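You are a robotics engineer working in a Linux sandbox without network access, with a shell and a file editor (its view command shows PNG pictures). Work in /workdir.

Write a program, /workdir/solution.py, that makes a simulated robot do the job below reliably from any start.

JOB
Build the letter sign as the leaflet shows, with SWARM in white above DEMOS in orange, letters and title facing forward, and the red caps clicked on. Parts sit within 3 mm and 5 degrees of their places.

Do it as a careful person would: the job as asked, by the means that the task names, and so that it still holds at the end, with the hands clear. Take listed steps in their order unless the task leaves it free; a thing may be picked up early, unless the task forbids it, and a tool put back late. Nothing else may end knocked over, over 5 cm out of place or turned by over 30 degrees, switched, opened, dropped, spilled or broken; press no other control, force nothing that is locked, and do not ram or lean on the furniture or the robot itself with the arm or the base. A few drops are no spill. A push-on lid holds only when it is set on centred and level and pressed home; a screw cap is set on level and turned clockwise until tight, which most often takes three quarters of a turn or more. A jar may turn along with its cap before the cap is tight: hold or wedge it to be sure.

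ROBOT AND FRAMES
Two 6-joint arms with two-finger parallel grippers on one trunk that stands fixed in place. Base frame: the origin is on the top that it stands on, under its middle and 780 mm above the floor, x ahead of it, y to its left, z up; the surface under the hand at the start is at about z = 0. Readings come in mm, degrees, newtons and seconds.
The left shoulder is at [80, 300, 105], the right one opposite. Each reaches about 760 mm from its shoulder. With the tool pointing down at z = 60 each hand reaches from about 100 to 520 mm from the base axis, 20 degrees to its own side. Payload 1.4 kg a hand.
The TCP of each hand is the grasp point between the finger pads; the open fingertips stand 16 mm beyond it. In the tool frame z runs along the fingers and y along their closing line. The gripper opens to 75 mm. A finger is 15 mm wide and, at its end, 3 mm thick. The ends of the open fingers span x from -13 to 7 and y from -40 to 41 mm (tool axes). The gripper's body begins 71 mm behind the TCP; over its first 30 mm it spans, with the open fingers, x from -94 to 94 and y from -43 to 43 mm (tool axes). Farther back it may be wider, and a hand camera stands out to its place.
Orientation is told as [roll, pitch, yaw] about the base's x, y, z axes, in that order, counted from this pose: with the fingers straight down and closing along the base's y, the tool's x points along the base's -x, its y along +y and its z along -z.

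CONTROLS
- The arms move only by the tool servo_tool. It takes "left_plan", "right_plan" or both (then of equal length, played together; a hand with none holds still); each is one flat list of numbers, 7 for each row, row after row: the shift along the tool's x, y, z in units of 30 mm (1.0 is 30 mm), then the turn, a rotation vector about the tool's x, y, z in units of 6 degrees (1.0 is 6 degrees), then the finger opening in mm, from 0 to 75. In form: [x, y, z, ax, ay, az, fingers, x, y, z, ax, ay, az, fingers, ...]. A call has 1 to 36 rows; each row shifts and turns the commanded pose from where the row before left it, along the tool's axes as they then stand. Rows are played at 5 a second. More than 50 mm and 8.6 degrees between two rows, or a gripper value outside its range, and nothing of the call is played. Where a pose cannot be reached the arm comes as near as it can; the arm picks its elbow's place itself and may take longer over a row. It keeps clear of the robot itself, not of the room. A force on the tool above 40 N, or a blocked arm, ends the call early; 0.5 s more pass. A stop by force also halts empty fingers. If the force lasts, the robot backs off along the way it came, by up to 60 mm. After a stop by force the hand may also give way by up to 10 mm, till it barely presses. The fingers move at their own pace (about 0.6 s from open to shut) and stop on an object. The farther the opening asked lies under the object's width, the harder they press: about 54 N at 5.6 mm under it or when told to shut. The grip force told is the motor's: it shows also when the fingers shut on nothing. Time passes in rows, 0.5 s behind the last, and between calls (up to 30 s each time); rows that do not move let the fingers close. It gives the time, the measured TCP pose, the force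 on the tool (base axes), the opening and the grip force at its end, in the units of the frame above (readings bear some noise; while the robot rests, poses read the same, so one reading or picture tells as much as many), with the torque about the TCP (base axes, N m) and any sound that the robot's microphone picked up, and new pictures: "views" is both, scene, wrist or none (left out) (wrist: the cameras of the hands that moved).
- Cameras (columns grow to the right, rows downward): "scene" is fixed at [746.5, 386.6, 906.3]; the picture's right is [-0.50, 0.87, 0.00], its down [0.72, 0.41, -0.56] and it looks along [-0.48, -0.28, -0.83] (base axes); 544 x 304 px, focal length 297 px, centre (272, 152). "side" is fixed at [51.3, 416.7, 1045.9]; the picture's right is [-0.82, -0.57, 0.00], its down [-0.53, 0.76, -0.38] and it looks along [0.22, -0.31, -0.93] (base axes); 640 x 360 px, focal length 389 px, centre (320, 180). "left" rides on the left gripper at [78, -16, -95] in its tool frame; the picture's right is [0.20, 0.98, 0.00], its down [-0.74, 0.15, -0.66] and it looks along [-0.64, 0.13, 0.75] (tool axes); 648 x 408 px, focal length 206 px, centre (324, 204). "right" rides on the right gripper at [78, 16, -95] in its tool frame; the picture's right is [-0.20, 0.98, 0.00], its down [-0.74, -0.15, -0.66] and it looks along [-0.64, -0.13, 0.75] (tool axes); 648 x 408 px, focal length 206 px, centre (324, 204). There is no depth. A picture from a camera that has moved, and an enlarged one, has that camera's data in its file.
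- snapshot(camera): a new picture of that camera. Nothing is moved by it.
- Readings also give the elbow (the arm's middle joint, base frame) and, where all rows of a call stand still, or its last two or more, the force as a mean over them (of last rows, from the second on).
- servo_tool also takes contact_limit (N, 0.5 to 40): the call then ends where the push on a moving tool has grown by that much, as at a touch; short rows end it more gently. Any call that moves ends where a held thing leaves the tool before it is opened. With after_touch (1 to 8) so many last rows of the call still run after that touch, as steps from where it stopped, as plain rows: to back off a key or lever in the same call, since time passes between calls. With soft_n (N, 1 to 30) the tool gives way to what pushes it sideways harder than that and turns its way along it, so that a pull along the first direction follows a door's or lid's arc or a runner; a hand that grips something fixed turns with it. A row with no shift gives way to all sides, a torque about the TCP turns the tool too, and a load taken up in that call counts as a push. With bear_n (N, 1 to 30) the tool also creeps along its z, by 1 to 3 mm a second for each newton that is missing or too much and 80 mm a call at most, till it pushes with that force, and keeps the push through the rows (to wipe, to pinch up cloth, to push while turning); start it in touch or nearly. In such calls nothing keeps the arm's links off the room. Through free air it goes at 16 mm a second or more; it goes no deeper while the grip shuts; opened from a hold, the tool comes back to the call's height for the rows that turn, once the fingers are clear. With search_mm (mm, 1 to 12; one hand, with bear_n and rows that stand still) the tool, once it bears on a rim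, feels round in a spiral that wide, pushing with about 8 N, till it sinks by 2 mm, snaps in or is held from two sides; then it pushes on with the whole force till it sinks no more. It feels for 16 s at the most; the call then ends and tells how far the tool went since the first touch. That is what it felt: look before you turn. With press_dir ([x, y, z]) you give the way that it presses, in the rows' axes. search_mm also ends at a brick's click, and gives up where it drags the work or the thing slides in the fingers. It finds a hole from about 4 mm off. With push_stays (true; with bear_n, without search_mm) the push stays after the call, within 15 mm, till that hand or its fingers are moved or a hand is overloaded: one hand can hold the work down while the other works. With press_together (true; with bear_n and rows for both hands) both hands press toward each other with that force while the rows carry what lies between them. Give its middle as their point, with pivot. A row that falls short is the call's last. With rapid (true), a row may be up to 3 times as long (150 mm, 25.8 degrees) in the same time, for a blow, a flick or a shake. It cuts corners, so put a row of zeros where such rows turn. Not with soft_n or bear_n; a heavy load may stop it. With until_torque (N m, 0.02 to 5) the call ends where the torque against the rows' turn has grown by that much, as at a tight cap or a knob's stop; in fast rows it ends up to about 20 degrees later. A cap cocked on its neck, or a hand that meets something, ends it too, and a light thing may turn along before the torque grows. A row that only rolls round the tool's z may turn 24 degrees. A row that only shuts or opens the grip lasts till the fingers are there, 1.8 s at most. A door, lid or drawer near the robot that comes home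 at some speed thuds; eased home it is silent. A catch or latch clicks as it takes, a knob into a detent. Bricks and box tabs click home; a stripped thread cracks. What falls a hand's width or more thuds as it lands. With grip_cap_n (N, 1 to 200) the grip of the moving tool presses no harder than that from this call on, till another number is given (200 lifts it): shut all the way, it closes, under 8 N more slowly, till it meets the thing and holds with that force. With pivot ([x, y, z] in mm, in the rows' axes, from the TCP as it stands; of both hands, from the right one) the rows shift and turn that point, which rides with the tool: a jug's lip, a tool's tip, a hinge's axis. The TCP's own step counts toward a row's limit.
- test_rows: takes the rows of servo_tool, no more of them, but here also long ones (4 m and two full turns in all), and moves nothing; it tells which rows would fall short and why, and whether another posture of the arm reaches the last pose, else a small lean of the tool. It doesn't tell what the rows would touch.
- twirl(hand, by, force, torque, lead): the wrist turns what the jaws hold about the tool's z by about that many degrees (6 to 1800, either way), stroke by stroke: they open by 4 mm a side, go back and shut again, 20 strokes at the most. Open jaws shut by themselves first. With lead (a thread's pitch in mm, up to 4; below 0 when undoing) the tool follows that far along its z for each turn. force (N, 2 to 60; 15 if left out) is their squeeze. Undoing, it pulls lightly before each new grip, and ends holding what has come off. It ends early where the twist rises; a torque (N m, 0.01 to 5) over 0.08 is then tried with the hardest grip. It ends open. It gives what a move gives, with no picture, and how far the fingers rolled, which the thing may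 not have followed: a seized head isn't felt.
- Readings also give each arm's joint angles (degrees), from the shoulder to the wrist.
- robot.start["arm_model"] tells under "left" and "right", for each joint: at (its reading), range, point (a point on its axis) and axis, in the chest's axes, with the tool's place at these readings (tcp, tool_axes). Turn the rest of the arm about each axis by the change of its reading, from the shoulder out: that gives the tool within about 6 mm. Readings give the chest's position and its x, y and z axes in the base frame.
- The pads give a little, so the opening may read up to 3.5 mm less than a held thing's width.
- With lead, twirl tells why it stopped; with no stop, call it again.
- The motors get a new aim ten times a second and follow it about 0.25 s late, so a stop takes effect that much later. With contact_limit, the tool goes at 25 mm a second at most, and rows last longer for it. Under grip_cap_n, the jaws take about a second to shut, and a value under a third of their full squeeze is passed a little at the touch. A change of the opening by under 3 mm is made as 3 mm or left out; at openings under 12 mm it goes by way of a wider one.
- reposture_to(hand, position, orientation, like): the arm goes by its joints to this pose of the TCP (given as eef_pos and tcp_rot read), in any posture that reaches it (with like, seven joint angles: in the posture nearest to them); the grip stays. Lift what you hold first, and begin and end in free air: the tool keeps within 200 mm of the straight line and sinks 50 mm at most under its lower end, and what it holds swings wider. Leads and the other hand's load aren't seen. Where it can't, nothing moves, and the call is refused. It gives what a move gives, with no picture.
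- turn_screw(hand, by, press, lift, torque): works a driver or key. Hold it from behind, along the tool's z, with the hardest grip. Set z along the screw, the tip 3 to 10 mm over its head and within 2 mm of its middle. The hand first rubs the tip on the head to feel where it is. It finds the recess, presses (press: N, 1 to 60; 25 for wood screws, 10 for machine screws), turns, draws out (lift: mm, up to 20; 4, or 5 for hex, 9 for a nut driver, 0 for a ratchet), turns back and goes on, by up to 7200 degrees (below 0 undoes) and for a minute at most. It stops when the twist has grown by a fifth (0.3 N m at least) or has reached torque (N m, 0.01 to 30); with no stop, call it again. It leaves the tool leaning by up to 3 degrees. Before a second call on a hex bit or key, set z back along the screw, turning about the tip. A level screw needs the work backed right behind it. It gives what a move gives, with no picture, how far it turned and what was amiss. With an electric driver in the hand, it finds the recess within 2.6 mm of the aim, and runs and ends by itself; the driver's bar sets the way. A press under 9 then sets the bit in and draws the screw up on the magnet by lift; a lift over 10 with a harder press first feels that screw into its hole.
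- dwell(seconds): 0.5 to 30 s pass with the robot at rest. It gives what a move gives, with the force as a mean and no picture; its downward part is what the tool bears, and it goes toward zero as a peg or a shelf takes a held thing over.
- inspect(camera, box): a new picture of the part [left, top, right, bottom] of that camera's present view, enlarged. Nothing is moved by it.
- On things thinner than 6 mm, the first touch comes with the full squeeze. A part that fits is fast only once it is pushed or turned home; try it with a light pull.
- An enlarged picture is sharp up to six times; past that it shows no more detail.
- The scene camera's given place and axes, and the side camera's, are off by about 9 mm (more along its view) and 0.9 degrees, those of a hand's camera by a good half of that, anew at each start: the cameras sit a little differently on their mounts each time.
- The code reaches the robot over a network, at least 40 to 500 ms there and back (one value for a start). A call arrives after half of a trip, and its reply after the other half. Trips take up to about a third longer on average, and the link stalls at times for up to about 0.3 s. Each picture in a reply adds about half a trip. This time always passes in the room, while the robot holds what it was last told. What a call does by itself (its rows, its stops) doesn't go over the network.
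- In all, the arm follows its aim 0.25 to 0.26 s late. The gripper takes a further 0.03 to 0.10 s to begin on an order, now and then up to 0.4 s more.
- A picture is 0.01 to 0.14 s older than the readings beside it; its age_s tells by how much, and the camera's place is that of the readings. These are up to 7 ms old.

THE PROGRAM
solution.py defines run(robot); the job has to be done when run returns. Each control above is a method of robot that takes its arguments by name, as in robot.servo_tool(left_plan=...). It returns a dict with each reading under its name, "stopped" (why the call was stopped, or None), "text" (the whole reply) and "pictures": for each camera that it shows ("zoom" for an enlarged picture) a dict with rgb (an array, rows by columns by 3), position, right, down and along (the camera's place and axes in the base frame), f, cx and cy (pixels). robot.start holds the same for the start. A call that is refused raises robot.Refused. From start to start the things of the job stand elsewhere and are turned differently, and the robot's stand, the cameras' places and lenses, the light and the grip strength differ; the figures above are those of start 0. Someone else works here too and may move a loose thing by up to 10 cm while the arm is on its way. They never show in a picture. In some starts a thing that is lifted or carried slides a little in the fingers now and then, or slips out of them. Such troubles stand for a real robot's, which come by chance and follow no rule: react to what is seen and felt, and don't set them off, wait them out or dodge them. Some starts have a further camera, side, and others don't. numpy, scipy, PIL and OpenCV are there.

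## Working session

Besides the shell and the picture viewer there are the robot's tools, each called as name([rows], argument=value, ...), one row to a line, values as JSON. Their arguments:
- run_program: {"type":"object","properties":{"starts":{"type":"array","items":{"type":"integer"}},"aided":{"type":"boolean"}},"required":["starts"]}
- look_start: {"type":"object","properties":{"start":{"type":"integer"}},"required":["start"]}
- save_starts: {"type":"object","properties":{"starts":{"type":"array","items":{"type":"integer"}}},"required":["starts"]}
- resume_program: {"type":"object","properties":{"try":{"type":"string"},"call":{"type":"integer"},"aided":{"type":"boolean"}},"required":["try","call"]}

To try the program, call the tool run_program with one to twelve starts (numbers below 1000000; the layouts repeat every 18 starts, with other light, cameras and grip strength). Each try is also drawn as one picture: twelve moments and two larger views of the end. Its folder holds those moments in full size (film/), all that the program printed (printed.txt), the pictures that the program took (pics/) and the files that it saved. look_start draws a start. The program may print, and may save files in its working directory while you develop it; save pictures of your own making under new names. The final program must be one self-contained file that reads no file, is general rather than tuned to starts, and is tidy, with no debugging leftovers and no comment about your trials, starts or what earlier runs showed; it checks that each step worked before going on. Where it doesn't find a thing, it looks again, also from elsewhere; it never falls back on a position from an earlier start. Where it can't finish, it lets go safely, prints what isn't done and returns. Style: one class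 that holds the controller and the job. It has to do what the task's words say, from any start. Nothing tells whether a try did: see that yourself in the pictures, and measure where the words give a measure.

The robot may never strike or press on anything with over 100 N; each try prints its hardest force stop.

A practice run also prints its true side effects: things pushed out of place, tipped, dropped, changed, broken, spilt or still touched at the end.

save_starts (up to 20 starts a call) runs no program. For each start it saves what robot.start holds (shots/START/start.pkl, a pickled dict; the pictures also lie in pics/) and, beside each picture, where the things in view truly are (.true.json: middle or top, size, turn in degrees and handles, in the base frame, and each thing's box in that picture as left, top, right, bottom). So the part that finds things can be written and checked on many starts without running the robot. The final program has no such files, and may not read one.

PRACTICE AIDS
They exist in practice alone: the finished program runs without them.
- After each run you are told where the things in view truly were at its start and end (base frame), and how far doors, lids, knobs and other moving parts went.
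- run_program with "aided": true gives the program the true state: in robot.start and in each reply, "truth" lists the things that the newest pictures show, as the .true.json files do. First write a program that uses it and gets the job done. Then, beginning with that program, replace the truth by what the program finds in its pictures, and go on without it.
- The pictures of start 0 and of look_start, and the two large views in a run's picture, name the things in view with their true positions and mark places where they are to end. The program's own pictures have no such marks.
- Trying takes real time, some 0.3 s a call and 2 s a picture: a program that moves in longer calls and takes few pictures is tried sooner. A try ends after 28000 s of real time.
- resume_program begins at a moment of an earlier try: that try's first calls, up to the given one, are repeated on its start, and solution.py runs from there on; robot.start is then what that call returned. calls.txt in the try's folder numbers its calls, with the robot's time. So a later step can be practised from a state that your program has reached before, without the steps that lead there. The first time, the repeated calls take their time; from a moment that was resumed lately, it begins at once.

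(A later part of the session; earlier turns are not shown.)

run_program(starts=[108,113,114,116,117,119,120,121,125])

```text
start 108: the program ran to its end; ended at 945 s after 708 calls; force stops 0; side effects: none; picture: runs/046_start108/film.png
truly, at the start (base frame, mm): sign base middle [281.0, 132.0, 28.0], turned -90.0 degrees; title block middle [247.0, -113.0, 20.0], turned -90.0 degrees; letter rail middle [394.0, 132.0, 14.0], turned -90.0 degrees; letter rail middle [463.0, 132.0, 14.0], turned -90.0 degrees; square riser middle [457.0, -118.0, 55.0], turned -90.0 degrees; square riser middle [457.0, -193.0, 55.0], turned -90.0 degrees; sign letter s middle [168.0, -85.0, 12.0], turned -111.0 degrees; sign letter w middle [317.0, 462.0, 32.0], turned -90.0 degrees; sign letter a middle [407.0, -166.0, 32.0], turned -72.0 degrees; sign letter r middle [230.0, 396.0, 32.0], turned -128.0 degrees; sign letter m middle [382.0, 462.0, 32.0], turned -90.0 degrees; sign letter d middle [297.0, 370.0, 32.0], turned -94.0 degrees; sign letter e middle [214.0, -208.0, 32.0], turned -26.0 degrees; sign letter m middle [251.0, 472.0, 32.0], turned 56.0 degrees; sign letter o middle [322.0, -154.0, 32.0], turned -113.0 degrees; sign letter s middle [408.0, 364.0, 32.0], turned -4.0 degrees
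truly, at the end (base frame, mm): sign base middle [281.0, 132.0, 28.0], turned -90.0 degrees; title block middle [231.0, 131.0, 26.0], turned -90.0 degrees; letter rail middle [319.0, 132.0, 90.0], turned -90.0 degrees; letter rail middle [263.0, 132.0, 30.0], turned -90.0 degrees; square riser middle [319.0, -29.0, 61.0], turned 90.0 degrees; square riser middle [319.0, 293.0, 61.0], turned 90.0 degrees; sign letter s middle [319.0, 247.0, 116.0], turned -90.0 degrees; sign letter w middle [319.0, 190.0, 116.0], turned -90.0 degrees; sign letter a middle [318.0, 131.0, 116.0], turned -90.0 degrees; sign letter r middle [319.0, 74.0, 116.0], turned -90.0 degrees; sign letter m middle [319.0, 16.0, 116.0], turned 90.0 degrees; sign letter d middle [263.0, 248.0, 56.0], turned -90.0 degrees; sign letter e middle [263.0, 190.0, 56.0], turned -90.0 degrees; sign letter m middle [263.0, 132.0, 56.0], turned -90.0 degrees; sign letter o middle [263.0, 74.0, 56.0], turned -90.0 degrees; sign letter s middle [263.0, 16.0, 56.0], turned -90.0 degrees
The sign is built.

start 113: the program ran to its end; ended at 889 s after 746 calls; force stops 0; side effects: none; picture: runs/046_start113/film.png
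truly, at the start (base frame, mm): sign base middle [221.0, 152.0, 28.0], turned -97.0 degrees; title block middle [190.0, -133.0, 20.0], turned -27.0 degrees; letter rail middle [339.0, 131.0, 14.0], turned -90.0 degrees; letter rail middle [408.0, 131.0, 14.0], turned -90.0 degrees; square riser middle [401.0, -119.0, 55.0], turned -90.0 degrees; square riser middle [400.0, -194.0, 55.0], turned -90.0 degrees; sign letter s middle [335.0, -176.0, 32.0], turned -99.0 degrees; sign letter w middle [265.0, 462.0, 32.0], turned -90.0 degrees; sign letter a middle [321.0, -89.0, 32.0], turned -23.0 degrees; sign letter r middle [199.0, 377.0, 32.0], turned -90.0 degrees; sign letter m middle [330.0, 462.0, 32.0], turned -90.0 degrees; sign letter d middle [146.0, 413.0, 30.0], turned -123.0 degrees; sign letter e middle [196.0, -76.0, 32.0], turned 9.0 degrees; sign letter m middle [278.0, 391.0, 32.0], turned -98.0 degrees; sign letter o middle [260.0, -198.0, 32.0], turned -90.0 degrees; sign letter s middle [352.0, 348.0, 32.0], turned -29.0 degrees
truly, at the end (base frame, mm): sign base middle [221.0, 152.0, 28.0], turned -97.0 degrees; title block middle [172.0, 159.0, 26.0], turned -97.0 degrees; letter rail middle [259.0, 148.0, 90.0], turned 83.0 degrees; letter rail middle [203.0, 154.0, 30.0], turned -97.0 degrees; square riser middle [279.0, 307.0, 61.0], turned 83.0 degrees; square riser middle [239.0, -12.0, 61.0], turned -97.0 degrees; sign letter s middle [273.0, 262.0, 116.0], turned -97.0 degrees; sign letter w middle [266.0, 205.0, 116.0], turned 82.0 degrees; sign letter a middle [259.0, 147.0, 116.0], turned 82.0 degrees; sign letter r middle [252.0, 90.0, 116.0], turned -97.0 degrees; sign letter m middle [244.0, 32.0, 116.0], turned 83.0 degrees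; sign letter d middle [217.0, 270.0, 56.0], turned -97.0 degrees; sign letter e middle [210.0, 212.0, 56.0], turned -96.0 degrees; sign letter m middle [203.0, 154.0, 56.0], turned 82.0 degrees; sign letter o middle [196.0, 96.0, 56.0], turned -97.0 degrees; sign letter s middle [189.0, 39.0, 56.0], turned -97.0 degrees
The sign is built.

start 114: the program ran to its end; ended at 1244 s after 850 calls; force stops 0; side effects: none; picture: runs/046_start114/film.png
truly, at the start (base frame, mm): sign base middle [226.0, 9.0, 27.0], turned 95.0 degrees; title block middle [217.0, -259.0, 20.0], turned -16.0 degrees; letter rail middle [394.0, -18.0, 14.0], turned -90.0 degrees; letter rail middle [463.0, -18.0, 14.0], turned -90.0 degrees; square riser middle [457.0, -268.0, 55.0], turned -90.0 degrees; square riser middle [457.0, -343.0, 55.0], turned -90.0 degrees; sign letter s middle [312.0, -263.0, 32.0], turned -90.0 degrees; sign letter w middle [334.0, 306.0, 32.0], turned 75.0 degrees; sign letter a middle [371.0, -307.0, 32.0], turned -169.0 degrees; sign letter r middle [236.0, 252.0, 32.0], turned -28.0 degrees; sign letter m middle [382.0, 312.0, 32.0], turned -90.0 degrees; sign letter d middle [298.0, 231.0, 32.0], turned -86.0 degrees; sign letter e middle [203.0, -334.0, 30.0], turned -44.0 degrees; sign letter m middle [228.0, 315.0, 32.0], turned 77.0 degrees; sign letter o middle [284.0, -349.0, 32.0], turned -159.0 degrees; sign letter s middle [367.0, 211.0, 32.0], turned -34.0 degrees
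truly, at the end (base frame, mm): sign base middle [225.0, 9.0, 27.0], turned 95.0 degrees; title block middle [275.0, 14.0, 27.0], turned 95.0 degrees; letter rail middle [184.0, 6.0, 87.0], turned -85.0 degrees; letter rail middle [243.0, 11.0, 30.0], turned -85.0 degrees; square riser middle [199.0, -155.0, 58.0], turned 95.0 degrees; square riser middle [171.0, 166.0, 57.0], turned -85.0 degrees; sign letter s middle [192.0, -109.0, 113.0], turned 95.0 degrees; sign letter w middle [187.0, -52.0, 113.0], turned 95.0 degrees; sign letter a middle [183.0, 6.0, 112.0], turned -85.0 degrees; sign letter r middle [178.0, 64.0, 112.0], turned 95.0 degrees; sign letter m middle [172.0, 121.0, 112.0], turned -85.0 degrees; sign letter d middle [251.0, -105.0, 56.0], turned 95.0 degrees; sign letter e middle [246.0, -47.0, 56.0], turned 95.0 degrees; sign letter m middle [241.0, 11.0, 55.0], turned -85.0 degrees; sign letter o middle [236.0, 69.0, 55.0], turned -85.0 degrees; sign letter s middle [231.0, 126.0, 55.0], turned 95.0 degrees
the right riser does not sit right
The sign is built.

start 116: the program ran to its end; ended at 1047 s after 778 calls; force stops 0; side effects: none; picture: runs/046_start116/film.png
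truly, at the start (base frame, mm): sign base middle [275.0, -12.0, 28.0], turned -90.0 degrees; title block middle [386.0, -345.0, 20.0], turned -118.0 degrees; letter rail middle [388.0, -13.0, 14.0], turned -90.0 degrees; letter rail middle [457.0, -13.0, 14.0], turned -90.0 degrees; square riser middle [448.0, -263.0, 55.0], turned -90.0 degrees; square riser middle [448.0, -338.0, 55.0], turned -90.0 degrees; sign letter s middle [307.0, -225.0, 32.0], turned -4.0 degrees; sign letter w middle [286.0, 301.0, 32.0], turned 10.0 degrees; sign letter a middle [456.0, -220.0, 32.0], turned 172.0 degrees; sign letter r middle [248.0, 233.0, 32.0], turned -90.0 degrees; sign letter m middle [393.0, 304.0, 32.0], turned 138.0 degrees; sign letter d middle [313.0, 233.0, 32.0], turned -90.0 degrees; sign letter e middle [260.0, -338.0, 32.0], turned 111.0 degrees; sign letter m middle [227.0, 316.0, 32.0], turned 108.0 degrees; sign letter o middle [289.0, -282.0, 32.0], turned 174.0 degrees; sign letter s middle [378.0, 232.0, 32.0], turned -90.0 degrees
truly, at the end (base frame, mm): sign base middle [275.0, -12.0, 28.0], turned -91.0 degrees; title block middle [225.0, -12.0, 26.0], turned -91.0 degrees; letter rail middle [313.0, -12.0, 90.0], turned -91.0 degrees; letter rail middle [257.0, -12.0, 30.0], turned -90.0 degrees; square riser middle [311.0, -173.0, 61.0], turned -90.0 degrees; square riser middle [314.0, 149.0, 61.0], turned 179.0 degrees; sign letter s middle [314.0, 104.0, 116.0], turned -90.0 degrees; sign letter w middle [314.0, 46.0, 116.0], turned -90.0 degrees; sign letter a middle [313.0, -12.0, 116.0], turned -91.0 degrees; sign letter r middle [313.0, -70.0, 116.0], turned -90.0 degrees; sign letter m middle [313.0, -128.0, 116.0], turned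 89.0 degrees; sign letter d middle [257.0, 105.0, 56.0], turned -90.0 degrees; sign letter e middle [257.0, 46.0, 56.0], turned -91.0 degrees; sign letter m middle [257.0, -11.0, 56.0], turned 90.0 degrees; sign letter o middle [256.0, -70.0, 56.0], turned -90.0 degrees; sign letter s middle [256.0, -127.0, 56.0], turned -90.0 degrees
the white S is not where it was
The sign is built.

start 117: the program ran to its end; ended at 1262 s after 780 calls; force stops 0; side effects: none; picture: runs/046_start117/film.png
truly, at the start (base frame, mm): sign base middle [208.0, 73.0, 26.0], turned 98.0 degrees; title block middle [385.0, -256.0, 20.0], turned -8.0 degrees; letter rail middle [394.0, 82.0, 14.0], turned -90.0 degrees; letter rail middle [463.0, 82.0, 14.0], turned -90.0 degrees; square riser middle [457.0, -168.0, 55.0], turned -90.0 degrees; square riser middle [457.0, -243.0, 55.0], turned -90.0 degrees; sign letter s middle [262.0, -247.0, 32.0], turned 64.0 degrees; sign letter w middle [254.0, 298.0, 32.0], turned -155.0 degrees; sign letter a middle [333.0, 34.0, 32.0], turned -121.0 degrees; sign letter r middle [251.0, 353.0, 32.0], turned 14.0 degrees; sign letter m middle [402.0, 412.0, 32.0], turned -61.0 degrees; sign letter d middle [317.0, 327.0, 32.0], turned -90.0 degrees; sign letter e middle [214.0, -215.0, 32.0], turned 88.0 degrees; sign letter m middle [344.0, 145.0, 32.0], turned 78.0 degrees; sign letter o middle [359.0, -151.0, 32.0], turned -42.0 degrees; sign letter s middle [382.0, 327.0, 32.0], turned -90.0 degrees
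truly, at the end (base frame, mm): sign base middle [207.0, 73.0, 26.0], turned 98.0 degrees; title block middle [256.0, 80.0, 27.0], turned 98.0 degrees; letter rail middle [225.0, 76.0, 29.0], turned -82.0 degrees; letter rail middle [165.0, 68.0, 86.0], turned -82.0 degrees; square riser middle [144.0, 227.0, 56.0], turned -82.0 degrees; square riser middle [190.0, -92.0, 58.0], turned 98.0 degrees; sign letter s middle [180.0, -47.0, 112.0], turned 99.0 degrees; sign letter w middle [171.0, 10.0, 112.0], turned 98.0 degrees; sign letter a middle [163.0, 68.0, 111.0], turned 98.0 degrees; sign letter r middle [154.0, 125.0, 111.0], turned 98.0 degrees; sign letter m middle [146.0, 182.0, 111.0], turned -81.0 degrees; sign letter d middle [240.0, -39.0, 56.0], turned 98.0 degrees; sign letter e middle [232.0, 18.0, 56.0], turned 98.0 degrees; sign letter m middle [223.0, 76.0, 55.0], turned 98.0 degrees; sign letter o middle [215.0, 133.0, 55.0], turned 98.0 degrees; sign letter s middle [206.0, 191.0, 55.0], turned 98.0 degrees
no grasp on the cap leads to its seat
no grasp on the cap leads to its seat
no grasp on the cap leads to its seat
no grasp on the cap leads to its seat
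the white S slipped out of the fingers
The sign is built.

start 119: the program ran to its end; ended at 1475 s after 882 calls; force stops 0; side effects: none; picture: runs/046_start119/film.png
truly, at the start (base frame, mm): sign base middle [231.0, 32.0, 28.0], turned -90.0 degrees; title block middle [142.0, -260.0, 7.0], turned 91.0 degrees; letter rail middle [344.0, 32.0, 14.0], turned -90.0 degrees; letter rail middle [413.0, 32.0, 14.0], turned -90.0 degrees; square riser middle [407.0, -218.0, 55.0], turned -90.0 degrees; square riser middle [407.0, -293.0, 55.0], turned -90.0 degrees; sign letter s middle [280.0, -241.0, 32.0], turned -135.0 degrees; sign letter w middle [267.0, 362.0, 32.0], turned -90.0 degrees; sign letter a middle [332.0, -218.0, 32.0], turned -90.0 degrees; sign letter r middle [188.0, 292.0, 32.0], turned -1.0 degrees; sign letter m middle [332.0, 362.0, 32.0], turned -90.0 degrees; sign letter d middle [384.0, 299.0, 32.0], turned -117.0 degrees; sign letter e middle [199.0, -226.0, 32.0], turned -88.0 degrees; sign letter m middle [202.0, 362.0, 32.0], turned -90.0 degrees; sign letter o middle [342.0, -299.0, 32.0], turned -124.0 degrees; sign letter s middle [283.0, 271.0, 32.0], turned -147.0 degrees
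truly, at the end (base frame, mm): sign base middle [231.0, 32.0, 28.0], turned -90.0 degrees; title block middle [181.0, 32.0, 26.0], turned -90.0 degrees; letter rail middle [269.0, 32.0, 90.0], turned -90.0 degrees; letter rail middle [213.0, 32.0, 30.0], turned -90.0 degrees; square riser middle [269.0, 193.0, 61.0], turned -90.0 degrees; square riser middle [269.0, -129.0, 61.0], turned -90.0 degrees; sign letter s middle [269.0, 147.0, 116.0], turned -90.0 degrees; sign letter w middle [269.0, 89.0, 116.0], turned -90.0 degrees; sign letter a middle [269.0, 31.0, 116.0], turned -91.0 degrees; sign letter r middle [269.0, -26.0, 116.0], turned -90.0 degrees; sign letter m middle [269.0, -85.0, 116.0], turned -90.0 degrees; sign letter d middle [213.0, 148.0, 56.0], turned -90.0 degrees; sign letter e middle [213.0, 90.0, 56.0], turned -91.0 degrees; sign letter m middle [213.0, 31.0, 56.0], turned -90.0 degrees; sign letter o middle [212.0, -27.0, 56.0], turned -90.0 degrees; sign letter s middle [213.0, -84.0, 56.0], turned -90.0 degrees
no grasp on the title leads to its seat
no grasp on the title leads to its seat
no grasp on the title leads to its seat
the white W has slid in the fingers
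the orange M slipped out of the fingers
the orange S has slid in the fingers
The sign is built.

start 120: the program ran to its end; ended at 2006 s after 1178 calls; force stops 0; side effects: none; picture: runs/046_start120/film.png
truly, at the start (base frame, mm): sign base middle [281.0, -18.0, 28.0], turned -90.0 degrees; title block middle [229.0, -256.0, 20.0], turned -123.0 degrees; letter rail middle [394.0, -18.0, 14.0], turned -90.0 degrees; letter rail middle [457.0, -26.0, 14.0], turned 87.0 degrees; square riser middle [457.0, -268.0, 55.0], turned -90.0 degrees; square riser middle [457.0, -343.0, 55.0], turned -90.0 degrees; sign letter s middle [375.0, -335.0, 32.0], turned 89.0 degrees; sign letter w middle [317.0, 312.0, 32.0], turned -90.0 degrees; sign letter a middle [419.0, -289.0, 32.0], turned 90.0 degrees; sign letter r middle [167.0, 302.0, 12.0], turned -91.0 degrees; sign letter m middle [387.0, 238.0, 32.0], turned -8.0 degrees; sign letter d middle [317.0, 227.0, 32.0], turned -90.0 degrees; sign letter e middle [322.0, -244.0, 32.0], turned -18.0 degrees; sign letter m middle [252.0, 312.0, 32.0], turned -90.0 degrees; sign letter o middle [222.0, -345.0, 32.0], turned -156.0 degrees; sign letter s middle [277.0, 210.0, 32.0], turned -88.0 degrees
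truly, at the end (base frame, mm): sign base middle [281.0, -18.0, 28.0], turned -90.0 degrees; title block middle [231.0, -18.0, 26.0], turned -90.0 degrees; letter rail middle [319.0, -19.0, 90.0], turned -90.0 degrees; letter rail middle [263.0, -18.0, 30.0], turned 90.0 degrees; square riser middle [319.0, -179.0, 61.0], turned -90.0 degrees; square riser middle [319.0, 143.0, 61.0], turned 0.0 degrees; sign letter s middle [319.0, 97.0, 116.0], turned -90.0 degrees; sign letter w middle [319.0, 39.0, 116.0], turned -90.0 degrees; sign letter a middle [319.0, -19.0, 116.0], turned 90.0 degrees; sign letter r middle [319.0, -77.0, 116.0], turned -90.0 degrees; sign letter m middle [319.0, -134.0, 116.0], turned -90.0 degrees; sign letter d middle [262.0, 99.0, 56.0], turned -90.0 degrees; sign letter e middle [263.0, 40.0, 56.0], turned -90.0 degrees; sign letter m middle [263.0, -18.0, 56.0], turned -90.0 degrees; sign letter o middle [262.0, -76.0, 56.0], turned -90.0 degrees; sign letter s middle [262.0, -133.0, 56.0], turned -90.0 degrees
the upper rail does not go in
the arm fell short of its goal
the arm fell short of its goal
the fingers met something beside the white R
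the fingers met something beside the white R
the fingers met something beside the white R
The sign is built.

start 121: the program ran to its end; ended at 1383 s after 778 calls; force stops 0; side effects: none; picture: runs/046_start121/film.png
truly, at the start (base frame, mm): sign base middle [281.0, -18.0, 28.0], turned -90.0 degrees; title block middle [314.0, -245.0, 20.0], turned -130.0 degrees; letter rail middle [394.0, -18.0, 14.0], turned -90.0 degrees; letter rail middle [463.0, -18.0, 14.0], turned -90.0 degrees; square riser middle [457.0, -268.0, 55.0], turned -90.0 degrees; square riser middle [457.0, -343.0, 55.0], turned -90.0 degrees; sign letter s middle [316.0, -317.0, 32.0], turned 93.0 degrees; sign letter w middle [464.0, 202.0, 32.0], turned 74.0 degrees; sign letter a middle [382.0, -268.0, 32.0], turned -90.0 degrees; sign letter r middle [215.0, 222.0, 32.0], turned 114.0 degrees; sign letter m middle [382.0, 312.0, 32.0], turned -90.0 degrees; sign letter d middle [317.0, 227.0, 32.0], turned -90.0 degrees; sign letter e middle [377.0, -350.0, 32.0], turned 122.0 degrees; sign letter m middle [292.0, 306.0, 32.0], turned -93.0 degrees; sign letter o middle [168.0, -266.0, 12.0], turned 98.0 degrees; sign letter s middle [380.0, 245.0, 32.0], turned 6.0 degrees
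truly, at the end (base frame, mm): sign base middle [281.0, -18.0, 28.0], turned -90.0 degrees; title block middle [231.0, -18.0, 26.0], turned -90.0 degrees; letter rail middle [319.0, -18.0, 90.0], turned -90.0 degrees; letter rail middle [262.0, -18.0, 30.0], turned -90.0 degrees; square riser middle [319.0, 143.0, 61.0], turned 0.0 degrees; square riser middle [319.0, -179.0, 61.0], turned -180.0 degrees; sign letter s middle [319.0, 98.0, 116.0], turned -90.0 degrees; sign letter w middle [319.0, 40.0, 116.0], turned 90.0 degrees; sign letter a middle [320.0, -18.0, 116.0], turned -90.0 degrees; sign letter r middle [320.0, -77.0, 116.0], turned -90.0 degrees; sign letter m middle [320.0, -134.0, 116.0], turned -90.0 degrees; sign letter d middle [262.0, 98.0, 56.0], turned -90.0 degrees; sign letter e middle [263.0, 40.0, 56.0], turned -90.0 degrees; sign letter m middle [262.0, -18.0, 56.0], turned -90.0 degrees; sign letter o middle [262.0, -76.0, 56.0], turned 90.0 degrees; sign letter s middle [262.0, -134.0, 56.0], turned -90.0 degrees
the cap is not where it was
The sign is built.

start 125: the program ran to its end; ended at 966 s after 719 calls; force stops 0; side effects: none; picture: runs/046_start125/film.png
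truly, at the start (base frame, mm): sign base middle [281.0, 32.0, 28.0], turned -90.0 degrees; title block middle [243.0, -238.0, 20.0], turned -39.0 degrees; letter rail middle [394.0, 32.0, 14.0], turned -90.0 degrees; letter rail middle [463.0, 32.0, 14.0], turned -90.0 degrees; square riser middle [457.0, -218.0, 55.0], turned -90.0 degrees; square riser middle [457.0, -293.0, 55.0], turned -90.0 degrees; sign letter s middle [338.0, -216.0, 32.0], turned 176.0 degrees; sign letter w middle [317.0, 362.0, 32.0], turned -90.0 degrees; sign letter a middle [433.0, -177.0, 32.0], turned -2.0 degrees; sign letter r middle [254.0, 253.0, 32.0], turned -6.0 degrees; sign letter m middle [382.0, 362.0, 32.0], turned -90.0 degrees; sign letter d middle [317.0, 277.0, 32.0], turned -90.0 degrees; sign letter e middle [252.0, -303.0, 32.0], turned -90.0 degrees; sign letter m middle [202.0, 361.0, 30.0], turned 13.0 degrees; sign letter o middle [317.0, -298.0, 32.0], turned -90.0 degrees; sign letter s middle [382.0, 277.0, 32.0], turned -90.0 degrees
truly, at the end (base frame, mm): sign base middle [281.0, 32.0, 28.0], turned -90.0 degrees; title block middle [231.0, 32.0, 26.0], turned -90.0 degrees; letter rail middle [319.0, 32.0, 90.0], turned -90.0 degrees; letter rail middle [263.0, 31.0, 30.0], turned -90.0 degrees; square riser middle [319.0, -129.0, 61.0], turned 0.0 degrees; square riser middle [319.0, 193.0, 61.0], turned -90.0 degrees; sign letter s middle [319.0, 147.0, 116.0], turned -90.0 degrees; sign letter w middle [319.0, 90.0, 116.0], turned -90.0 degrees; sign letter a middle [320.0, 32.0, 116.0], turned 90.0 degrees; sign letter r middle [319.0, -26.0, 116.0], turned -90.0 degrees; sign letter m middle [319.0, -84.0, 116.0], turned 90.0 degrees;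 sign letter d middle [262.0, 148.0, 56.0], turned -90.0 degrees; sign letter e middle [263.0, 89.0, 56.0], turned -90.0 degrees; sign letter m middle [262.0, 32.0, 56.0], turned -90.0 degrees; sign letter o middle [262.0, -27.0, 56.0], turned 90.0 degrees; sign letter s middle [262.0, -84.0, 56.0], turned -90.0 degrees
the cap is not where it was
The sign is built.
```

```bash
cd /workdir; for r in runs/046_start*; do echo $r snaps $(grep -c "HEARD snap" $r/log.txt) other: $(grep HEARD $r/log.txt | grep -v snap | cut -c1-60 | tr '\n' ';') stops $(grep -c STOPPED $r/log.txt); done; echo; grep -n "SEAT\|IDENT\|PRINT\|GRASP\|PLACE\|HEARD" runs/046_start117/log.txt | sed -n '/SEAT 6/,/SEAT 10/p' | cut -c1-200; echo; sed -n '/SEAT 3 /,/SEAT 4 /p' runs/046_start114/log.txt | cut -c1-200
```

```text
runs/046_start108 snaps 4 other: stops 0
runs/046_start113 snaps 4 other: stops 0
runs/046_start114 snaps 4 other: stops 0
runs/046_start116 snaps 4 other: stops 0
runs/046_start117 snaps 4 other: stops 1
runs/046_start119 snaps 4 other: stops 1
runs/046_start120 snaps 4 other: stops 0
runs/046_start121 snaps 4 other: stops 0
runs/046_start125 snaps 4 other: stops 0

232:[251 386s] SEAT 6 lower left cap cpu 43
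233:[251 386s] GRASP lower left cap cap@[447 334  15] yaw1 tilt0 left cost 1.6 w18.0 lean 0 at [ 0.  0. 24.]
241:[258 401s] PLACE lower left cap [250. -84.  39.] tilt 3 lean 3
257:[269 417s]   HEARD snap
264:[276 425s] SEAT 7 upper left cap cpu 45
265:[276 425s] GRASP upper left cap cap@[466 400  15] yaw-2 tilt0 left cost 3.6 w18.0 lean 12 at [-1. -3. 23.]
276:[285 441s] PLACE upper left cap [191. -92.  95.] tilt 3 lean 13
295:[298 460s]   HEARD snap
302:[305 468s] SEAT 8 lower right cap cpu 46
303:[305 468s] GRASP lower right cap cap@[466 300  15] yaw1 tilt0 left cost 1.5 w18.0 lean 0 at [ 0.  0. 24.]
311:[312 483s] PLACE lower right cap [203. 235.  37.] tilt 3 lean 3
345:[335 510s]   HEARD snap
352:[342 520s] SEAT 9 upper right cap cpu 48
353:[342 520s] PRINT Trying again: no grasp on the cap leads to its seat
356:[348 539s] IDENT cap@[417 504   9] yaw-13 tilt89 -> cap@[417 503   9] yaw-11 tilt90 [162, 164] cap 48/0.71 cap 48/0.71 cap 40/0.66
357:[348 539s] PRINT Trying again: no grasp on the cap leads to its seat
360:[354 558s] IDENT cap@[416 504   9] yaw-12 tilt89 -> cap@[416 504   9] yaw-11 tilt90 [166, 168] cap 32/0.61 cap 32/0.60 cap 26/0.56
361:[354 558s] PRINT Trying again: no grasp on the cap leads to its seat
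364:[360 577s] IDENT cap@[416 503  10] yaw-12 tilt89 -> cap@[416 503  10] yaw-11 tilt89 [170, 172] cap 50/0.72 cap 47/0.70 cap 43/0.67
365:[360 577s] PRINT Trying again: no grasp on the cap leads to its seat
368:[366 595s] IDENT cap@[416 503  10] yaw-11 tilt90 -> cap@[416 503  10] yaw-11 tilt90 [174, 176] cap 53/0.74 cap 51/0.73 cap 48/0.70
369:[366 595s] GRASP upper right cap cap@[416 503  10] yaw-11 tilt90 left cost 24.3 w18.0 lean 5 at [ -4. -13.  10.]
377:[373 624s] PLACE stage [235. 523.   9.] tilt 90 lean 0
388:[391 657s] IDENT cap@[240 516  10] yaw31 tilt91 -> cap@[239 516   9] yaw31 tilt90 [182, 184, 186] cap 39/0.62 cap 39/0.62 cap 39/0.62
389:[391 657s] GRASP upper right cap cap@[239 516   9] yaw31 tilt90 left cost 16.4 w18.0 lean 42 at [ 0. 10. 19.]
400:[400 682s] PLACE stage [240. 515.   2.] tilt 12 lean 36
410:[415 708s] IDENT cap@[240 516   9] yaw61 tilt1 -> cap@[240 516   9] yaw62 tilt0 [193, 195] cap 46/0.83 cap 46/0.83 cap 45/0.83
411:[415 708s] GRASP upper right cap cap@[240 516   9] yaw62 tilt0 left cost 4.4 w18.0 lean 0 at [ 0.  0. 24.]
419:[422 720s] PLACE upper right cap [143. 226.  94.] tilt 3 lean 3
435:[433 736s]   HEARD snap
442:[440 745s] SEAT 10 white S cpu 139

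[177 259s] SEAT 3 right riser cpu 41
[177 259s] GRASP right riser riser@[ 456 -343   55] yaw-0 tilt0 right cost 0.8 w24 lean 12 at [ 0.  2. 64.]
[178 266s]  travel right [ -7  28 -23  -7  -9 -87] [ 456 -328  131] err [-0.1  0.2 -0.2  0.1 -0.  -0.1]
[179 266s]  see#100 f206 riser 0.70 d [ 0.  -0.8 -0.  -0.1  0.2  0.4] tool [ 0.6 -0.5 -0.2 -0.2  0.   0.1] board91 oO59 wA53 wS61 oE60
[180 266s]  see#101 f576 riser 0.82 d [-0.   0.1  0.  -0.  -0.  -0.1] tool [ 0. -0.  0.  0. -0. -0.] board88 wA80
[180 266s]  miss 0.24
[181 269s]  glide [ -0.2  -4.1 -19.5] err [-0.3 -1.  -0.9] [0.5 0.  0.2] q [-0.1  0.4 -0.4  0.4 -0.  -0.2] F [2.0, 0.7, 0.7] lead [ 0.7  0.4 -0.3]
[182 269s]  see#102 f524 riser 0.83 d [-0.7  0.   0.2  0.   0.1 -0. ] tool [ 0.1  0.5  0.2 -0.1 -0.   0. ] board98 wA80
[182 269s]  miss 0.68
[183 272s]  glide [ -0.2  -8.1 -41. ] err [0.6 0.2 1.9] [-0.2 -0.1  0.1] q [ 0.1 -0.1 -0.2  0.1 -0.1 -0.1] F [3.0, -0.1, -0.2] lead [ 0.6  0.4 -0.6]
[185 274s]  fingers 0 -> 23.1 54.0
[186 276s]  glide [ 0.  0. 12.] err [ 2.2 -0.4  1.1] [-0.3 -0.1  0.1] q [-0.   0.2 -0.5 -0.  -0.   0. ] F [-0.1, -0.1, -0.6] lead [ 0.1  0.4 -0.8]
[186 276s] PLACE right riser [175. 168.   9.] tilt 3 lean 12
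[187 283s]  travel right [ 77  50 -53 -11   4  13] [175 165  96] err [-0.5 -0.6  1.2 -0.9  0.2  0.2]
[188 283s]  see#103 f206 riser -1.00 d [-0.  0.  0. -0. -0. -0.] tool [ 0.6 -0.2  0.6 -0.   0.3  0.1] rail80 rail78 board50 base73 oD63 cap81 cap39 cap69 cap63 wR58 wW40 wM49 oS50
[189 283s]  see#104 f434 riser 0.74 d [-0.5 -0.1 -0.  -0.4  0.4 -0. ] tool [-0.2 -0.1  0.2  0.   0.1  0. ] board34 base70 oD66 cap81 wR64 wW71 wM64 oS70
[190 285s]  glide [-4.3  0.3 -3.2] err [0.7 0.2 1.2] [ 0.1 -0.1  0.1] q [-0.1  0.  -0.3  0.1 -0.  -0. ] F [-0.4, -3.1, -0.6] lead [-1.4  0.4 -1. ]
[191 285s]  see#105 f440 riser 0.74 d [ 0.  0.  0. -0. -0. -0.] tool [-0.3 -0.   0.1 -0.   0.  -0. ] board34 base77 oD66 cap84 wR63 wW71 wM65 oS72
[192 287s]  glide [-0.7 -0.5 -4.6] err [ 0.6  0.1 -4. ] [-0.1  0.3  0.1] q [-0.1  0.4  0.2 -0.3 -0.  -0.1] F [0.8, 3.0, 0.8] lead [-1.5  0.4  0.6]
[193 287s]  see#106 f459 riser 0.71 d [ 0.   0.1  0.   0.1 -0.   0. ] tool [ 0.1  0.2  0.7 -0.   0.1 -0. ] board64 base74 oD65 cap62 wR65 wW72 wM54 oS70
[193 287s]  miss 0.49
[194 289s]  glide [  0.2  -0.1 -11.2] err [0.  0.8 3.9] [-0.   0.1  0.1] q [ 0.   0.8 -2.4  1.7  0.  -0.1] F [-0.1, 1.0, -0.4] lead [-1.5  0.4  0.6]
[194 289s]  height 2.43
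[194 289s]  height 2.43
[194 289s]  height 2.43
[197 293s]  fingers 30 -> 30.0 0.0
[198 294s]  glide [-0.8 -7.6 34.2] err [-0.5  0.5 -0.8] [-0.   0.  -0.1] q [ 0.1  0.1  0.1 -0.1 -0.  -0. ] F [-0.5, -2.0, -1.1] lead [-1.4  0.3  0.8]
[199 294s]  see#107 f206 riser 0.15 d [ 0.7 -0.3  0.6 -0.1 -0.2  0.1] tool [ 0.4  0.1  0.5 -0.1  0.2  0.1] rail76 rail85 board63 base62 oD62 cap76 cap51 cap62 cap72 wR55 wW52 oM38 wM49 oS50
[200 294s]  see#108 f523 riser 0.20 d [ 0.1 -0.  -0.  -0.  -0.1  0. ] tool [-0.1  0.  -0.  -0.   0.1 -0. ] board52 base70 oD68 wR65 wW68 oM56 wM59
[201 298s]  travel right [ 63  41 -39 -25   3  -3] [273 141 111] err [ 0.2 -0.3  0.6 -0.3  0.2 -0.3]
[203 298s]  see#110 f206 riser 0.11 d [ 0.   0.  -0.  -0.1 -0.1 -0.1] tool [-0.2 -0.1  0.3 -0.1  0.1  0. ] rail68 rail66 board44 base67 oD58 cap75 cap67 cap36 cap62 wR52 wW50 oM45 wM42 oS54
[204 298s]  see#111 f372 riser 0.12 d [-0.2 -0.   0.1  0.  -0.1  0. ] tool [-0.2  0.1  0.1  0.   0.1  0. ] base70 oD66 cap78 cap42 wR62 wW52 oM49 wM52 oS50
[205 303s]  travel right [ 68  16  12 -77   0 -81] [212 193 131] err [ 0.2  0.  -0.3  0.7 -0.1  0.3]
[207 303s]  see#113 f206 riser 0.16 d [ 0.4 -1.   0.1 -0.1 -0.3  0. ] tool [ 0.8 -0.2  0.   0.3  0.  -0. ] rail63 rail64 board63 base69 oD52 cap61 cap71 cap72 cap22 wR58 wW59 oM55 wM47 oS42
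[208 303s]  see#114 f370 riser 0.16 d [-0.1 -0.1 -0.   0.  -0.1  0. ] tool [ 0.2  0.2  0.1  0.1 -0.  -0. ] rail80 rail81 board28 base72 oD61 cap76 cap85 cap85 cap38 wR63 wW68 oM68 wM57 oS54
[209 308s]  travel right [ 51  29 -17 -42  18 -97] [312 160 150] err [ 0.   0.2 -0.3 -0.3 -0.1  0.2]
[211 308s]  see#116 f206 riser 0.09 d [ 0.1  0.1 -0.1 -0.2 -0.2  0. ] tool [-0.4  0.3  0.4  0.2 -0.   0.1] rail72 rail66 board36 base67 oD54 cap85 cap87 cap85 cap87 wR48 wW62 wM59 oS45 title71
[212 308s]  see#117 f415 riser 0.09 d [-0.  -0.  -0.1 -0.  -0.   0. ] tool [ 0.1  0.1 -0.   0.  -0.   0. ] rail86 base79 oD66 wR62 oS73
[212 308s] SITS right riser False [108, 111, 114, 117] -185/0.14 -199/0.12 -174/0.16 -189/0.13
[212 308s] VERIFY right riser [-0.4  0.3  0.   0.7 -2.8 -1.2] BAD
[212 308s] PRINT Trying again: the right riser does not sit right
[213 311s]  travel right [ 51  29 -17 -42  18 -97] [312 158 147] err [-0.1  0.2  0.   0.1  0.   0.1]
[216 315s]  travel right [ 58  12   8 -27  25 -84] [148  52 131] err [-0.1 -0.1 -0.4  0.9  0.  -0.2]
[218 315s] SITS right riser False [119, 121] -97/0.12 -94/0.12 -80/0.17 -77/0.17
[218 315s] SEARCH riser [173.89 167.09   8.7 ]
[219 320s]  travel right [ 67  12 -15 -23  16 -14] [158  74 207] err [ 0.1 -0.   0.1 -0.2  0.1 -0.2]
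[221 324s]  travel right [ 65  16 -19  -9  34  62] [169  55 195] err [ 0.1  0.2 -0.8  0.4 -0.3 -0.5]
[223 328s]  travel right [ 67  18 -13 -51   3  57] [287 159 208] err [-0.  -0.1 -0.1  0.2  0.2  0.2]
[225 333s]  travel right [ -8 -22   5 -22   0   0] [ 306 -336  265] err [-0.  -0.2 -0.2 -0.1 -0.1  0.2]
[225 333s]  REJOIN [-0.  -0.1 -0.2 -0.4  0.5  0.3]
[227 338s]  travel left [-33 -31  23 -11 -29 -20] [151 163 201] err [ 0.1 -0.3  0.  -0.   0.1 -0. ]
[229 342s]  travel left [-28 -13  14 -23  -7 -77] [329 186 195] err [-0.   0.3  0.1 -0.2 -0.1  0.2]
[231 346s]  travel left [-34 -32  41 -40 -34 -55] [214 123 137] err [-0.1  0.1 -0.1 -0.4  0.  -0.1]
[234 350s]  travel left [ -69   20    2  -19    1 -102] [229 -22  82] err [-0.4  0.4 -0.5  0.4 -0.1  0.3]
[236 350s] IDENT riser@[178 123  31] yaw6 tilt90 -> riser@[178 123  31] yaw6 tilt90 [128, 130] riser 95/0.70
[236 350s] GRASP right riser riser@[178 123  31] yaw6 tilt90 right cost 9.3 w24 lean 42 at [ 0.  8. 60.]
[237 364s]  travel left [  8 -22   5 -22   0   0] [308 337 268] err [-0.2 -0.1  0.2 -0.3  0.3  0.1]
[237 364s]  REJOIN [-0.3 -0.4  0.7  0.1 -0.2 -0.4]
[239 369s]  travel right [ 67   5  28 -73  20  19] [180  86  68] err [ 0.1  0.1  0.3 -0.4 -0.1 -0.3]
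[240 369s]  see#131 f206 riser 0.64 d [-0.2  0.5 -1.5  0.4  0.2  0.9] tool [ 0.6 -0.1 -0.7  0.   0.2  0. ] rail75 rail61 board55 base65 oD50 cap53 cap41 cap61 wR51 wW33 oM47 wM39 oS45 title78
[241 369s]  see#132 f526 riser 0.81 d [-0.1  0.1 -0.1  0.1  0.  -0.1] tool [ 0.1  0.1  0.1  0.   0.1 -0. ] board49 base74 oD57 cap47 wR58 wW39 oM52 wM57 oS55
[241 369s]  miss 1.71
[242 372s]  glide [ -1.2  27.8 -28.5] err [-1.8  0.8 -0.3] [-0.1 -0.3 -0.2] q [ 0.2 -0.1  0.3 -0.6  0.  -0.1] F [0.2, -1.0, 0.9] lead [ 0.4 -0.1  0.2]
[244 375s]  fingers 0 -> 23.1 53.7
[245 376s]  glide [ 0.  0. 16.] err [-0.8 -1.6 -3.2] [-0.1  0.2  0.1] q [ 0.   0.1  0.6 -0.4 -0.  -0. ] F [-0.5, 0.4, -1.3] lead [0.5 0.1 1.3]
[245 376s] PLACE stage [330. 110.   6.] tilt 0 lean 48
[246 386s]  travel right [  37   39   -7  -42   50 -105] [335 104  78] err [ 0.1 -0.2  0.1 -0.4 -0.5 -0.1]
[247 386s]  see#133 f206 riser -1.00 d [-0. -0.  0. -0.  0.  0.] tool [ 0.8 -0.1  1.1  0.1 -0.2  0.1] rail69 rail74 board94 base65 oD63 cap86 cap88 cap86 wR56 wW59 wM60 oS50 title63
[248 386s]  see#134 f425 riser 0.82 d [ 0.4  0.1 -0.1 -0.  -0.3  0.1] tool [ 0.1  0.   0.   0.  -0.   0. ] rail74 base70 oD79 oS64 title81
[249 388s]  glide [-0.1 -1.6 -8. ] err [-0.2 -0.8  0.4] [-0.1 -0.   0.2] q [-0.1 -0.3  0.5 -0.3 -0.1 -0.2] F [-0.4, -0.4, 0.5] lead [0.5 0.1 1.2]
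[250 390s]  glide [ 0.2  0.8 -6.4] err [-0.2 -0.6  2. ] [-0.2  0.2 -0.2] q [-0.1 -0.4  0.3 -0.1  0.1  0.1] F [0.0, -1.0, 1.4] lead [0.5 0.2 0.9]
[253 393s]  fingers 34 -> 34.0 0.1
[254 395s]  glide [ 14.2 -25.4  26. ] err [-0.8 -0.6 -1.8] [ 0.3 -0.   0.1] q [-0.   0.2  0.1  0.2  0.   0.3] F [0.5, 0.6, 0.2] lead [0.7 0.2 1.2]
[254 395s] GRASP right riser riser@[330 110  55] yaw-150 tilt0 left cost 0.0 w24 lean 0 at [ 0.  0. 64.]
[255 399s]  travel right [ -8 -22   5 -22   0   0] [ 305 -335  263] err [ 0.1 -0.3  0.2  0.1  0.1 -0.1]
[255 399s]  REJOIN [ 0.4 -0.5  0.1 -0.1 -0.4  0.1]
[257 404s]  travel left [-37  23 -15  -7  -2 -21] [331 111 133] err [ 0.2  0.2  0.1 -0.   0.1 -0.2]
[258 404s]  see#135 f206 riser 0.67 d [-0.  -1.5 -0.1  0.2 -0.2 -0.4] tool [-0.7  0.2 -0.1 -0.1 -0.   0. ] rail64 rail59 board88 base47 oO34 oD50 cap61 cap88 cap86 wS37 riser66 oE44 oS46 title51
[259 404s]  see#136 f588 riser 0.74 d [ 0.1 -0.2  0.  -0.2 -0.  -0. ] tool [-0.1  0.1  0.   0.   0.   0. ] rail70 rail68 base52 oS57 title55
[259 404s]  miss 1.32
[260 407s]  glide [ -1.4   0.2 -19.5] err [ 0.8 -0.3  0.3] [ 0.1 -0.  -0.1] q [ 0.1  0.2 -0.3  0.1 -0.1 -0. ] F [2.0, -2.2, 0.8] lead [-0.3 -0.2  0.2]
[261 407s]  see#137 f539 riser 0.74 d [-0.6 -0.1  0.2 -0.   0.   0. ] tool [-0.1 -0.5  0.2  0.   0.  -0. ] rail69 rail68 base50 oS58 title55
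[261 407s]  miss 0.69
[262 410s]  glide [ -0.5   0.5 -43.1] err [-1.4  1.1 -0.6] [ 0.1 -0.  -0.1] q [ 0.1 -0.3  0.6 -0.3 -0.1 -0. ] F [1.4, -0.8, 0.7] lead [-0.1 -0.3  0.3]
[264 412s]  fingers 0 -> 23.1 53.7
[265 413s]  glide [ 0.  0. 12.] err [-0.5  0.3 -1.2] [ 0.1  0.3 -0. ] q [-0.   0.2  0.   0.1 -0.   0. ] F [0.4, 0.6, -1.1] lead [ 0.  -0.3  0.5]
[265 413s] PLACE right riser [174. 167.   9.] tilt 3 lean 3
[266 416s]  travel left [-57 -14  35 -21   0 -26] [169 170  95] err [-0.3 -0.3 -0.   0.4  0.1  0.3]
[267 416s]  see#138 f206 riser -1.00 d [ 0.  0.  0.  0.  0. -0.] tool [ 0.7 -0.2 -0.4 -0.1 -0.1  0. ] rail54 rail56 board63 base60 oD56 cap66 cap97 cap87 wR50 wW48 wM41 oS45
[268 416s]  see#139 f490 riser 0.63 d [-0.   0.2  0.2  0.   0.1 -0.1] tool [-0.1  0.   0.2 -0.   0.  -0. ] rail61 base72
[269 419s]  glide [ 1.9 -1.8 -5.7] err [-0.6  0.8  0.2] [-0.1 -0.   0. ] q [-0.1 -0.3  0.2  0.1  0.1  0.1] F [-0.2, 0.3, 1.3] lead [ 0.5 -0.6  0.3]
[270 419s]  see#140 f481 riser 0.64 d [-0.1  0.   0.1 -0.1  0.1 -0.1] tool [ 0.   0.1  0.1 -0.   0.  -0. ] rail61 base71
[271 421s]  glide [ 0.7 -0.8 -3.6] err [-0.2 -0.3  0.8] [-0.1  0.1  0.1] q [-0.2  0.  -0.2  0.2  0.1  0.1] F [0.5, 0.3, 0.6] lead [ 0.5 -0.6  0.2]
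[272 421s]  see#141 f481 riser 0.69 d [-0.  0.  0. -0.  0. -0.] tool [ 0.1  0.1 -0.3 -0.  -0.  -0.1] rail61 base67
[272 421s]  miss 0.13
[273 423s]  glide [  1.    0.2 -17.1] err [-0.4 -0.3  2. ] [ 0.   0.3 -0. ] q [-0.2  0.2 -0.6  0.6  0.1  0.3] F [-0.8, -0.5, 3.7] lead [ 0.6 -0.6 -0.1]
[273 423s]  height 0.57
[273 423s]  height 0.57
[273 423s]  height 0.57
[276 427s]  fingers 30 -> 30.0 0.1
[277 429s]  glide [-2.7 -0.2 62.9] err [ 0.8  0.7 -1.1] [0.1 0.1 0.1] q [ 0.3  0.   0.3 -0.2 -0.  -0.4] F [0.6, 0.8, -1.5] lead [ 0.4 -0.7  0. ]
[278 429s]  see#142 f206 riser 0.69 d [ 0.5  0.9  0.   0.4 -0.   0.6] tool [-0.1 -0.1  0.  -0.2 -0.2  0.2] rail62 rail56 board64 base57 oD55 cap76 cap87 cap84 wR41 wW46 riser2 wM37 oS34
[279 429s]  see#143 f588 riser 0.67 d [0.1 0.1 0.2 0.1 0.  0.3] tool [-0.  -0.   0.1 -0.   0.  -0. ] base75 wR45
[279 429s] VERIFY right riser [0.1 0.5 0.  0.3 0.1 0.8] ok
[279 429s] SEAT 4 upper rail cpu 57
```

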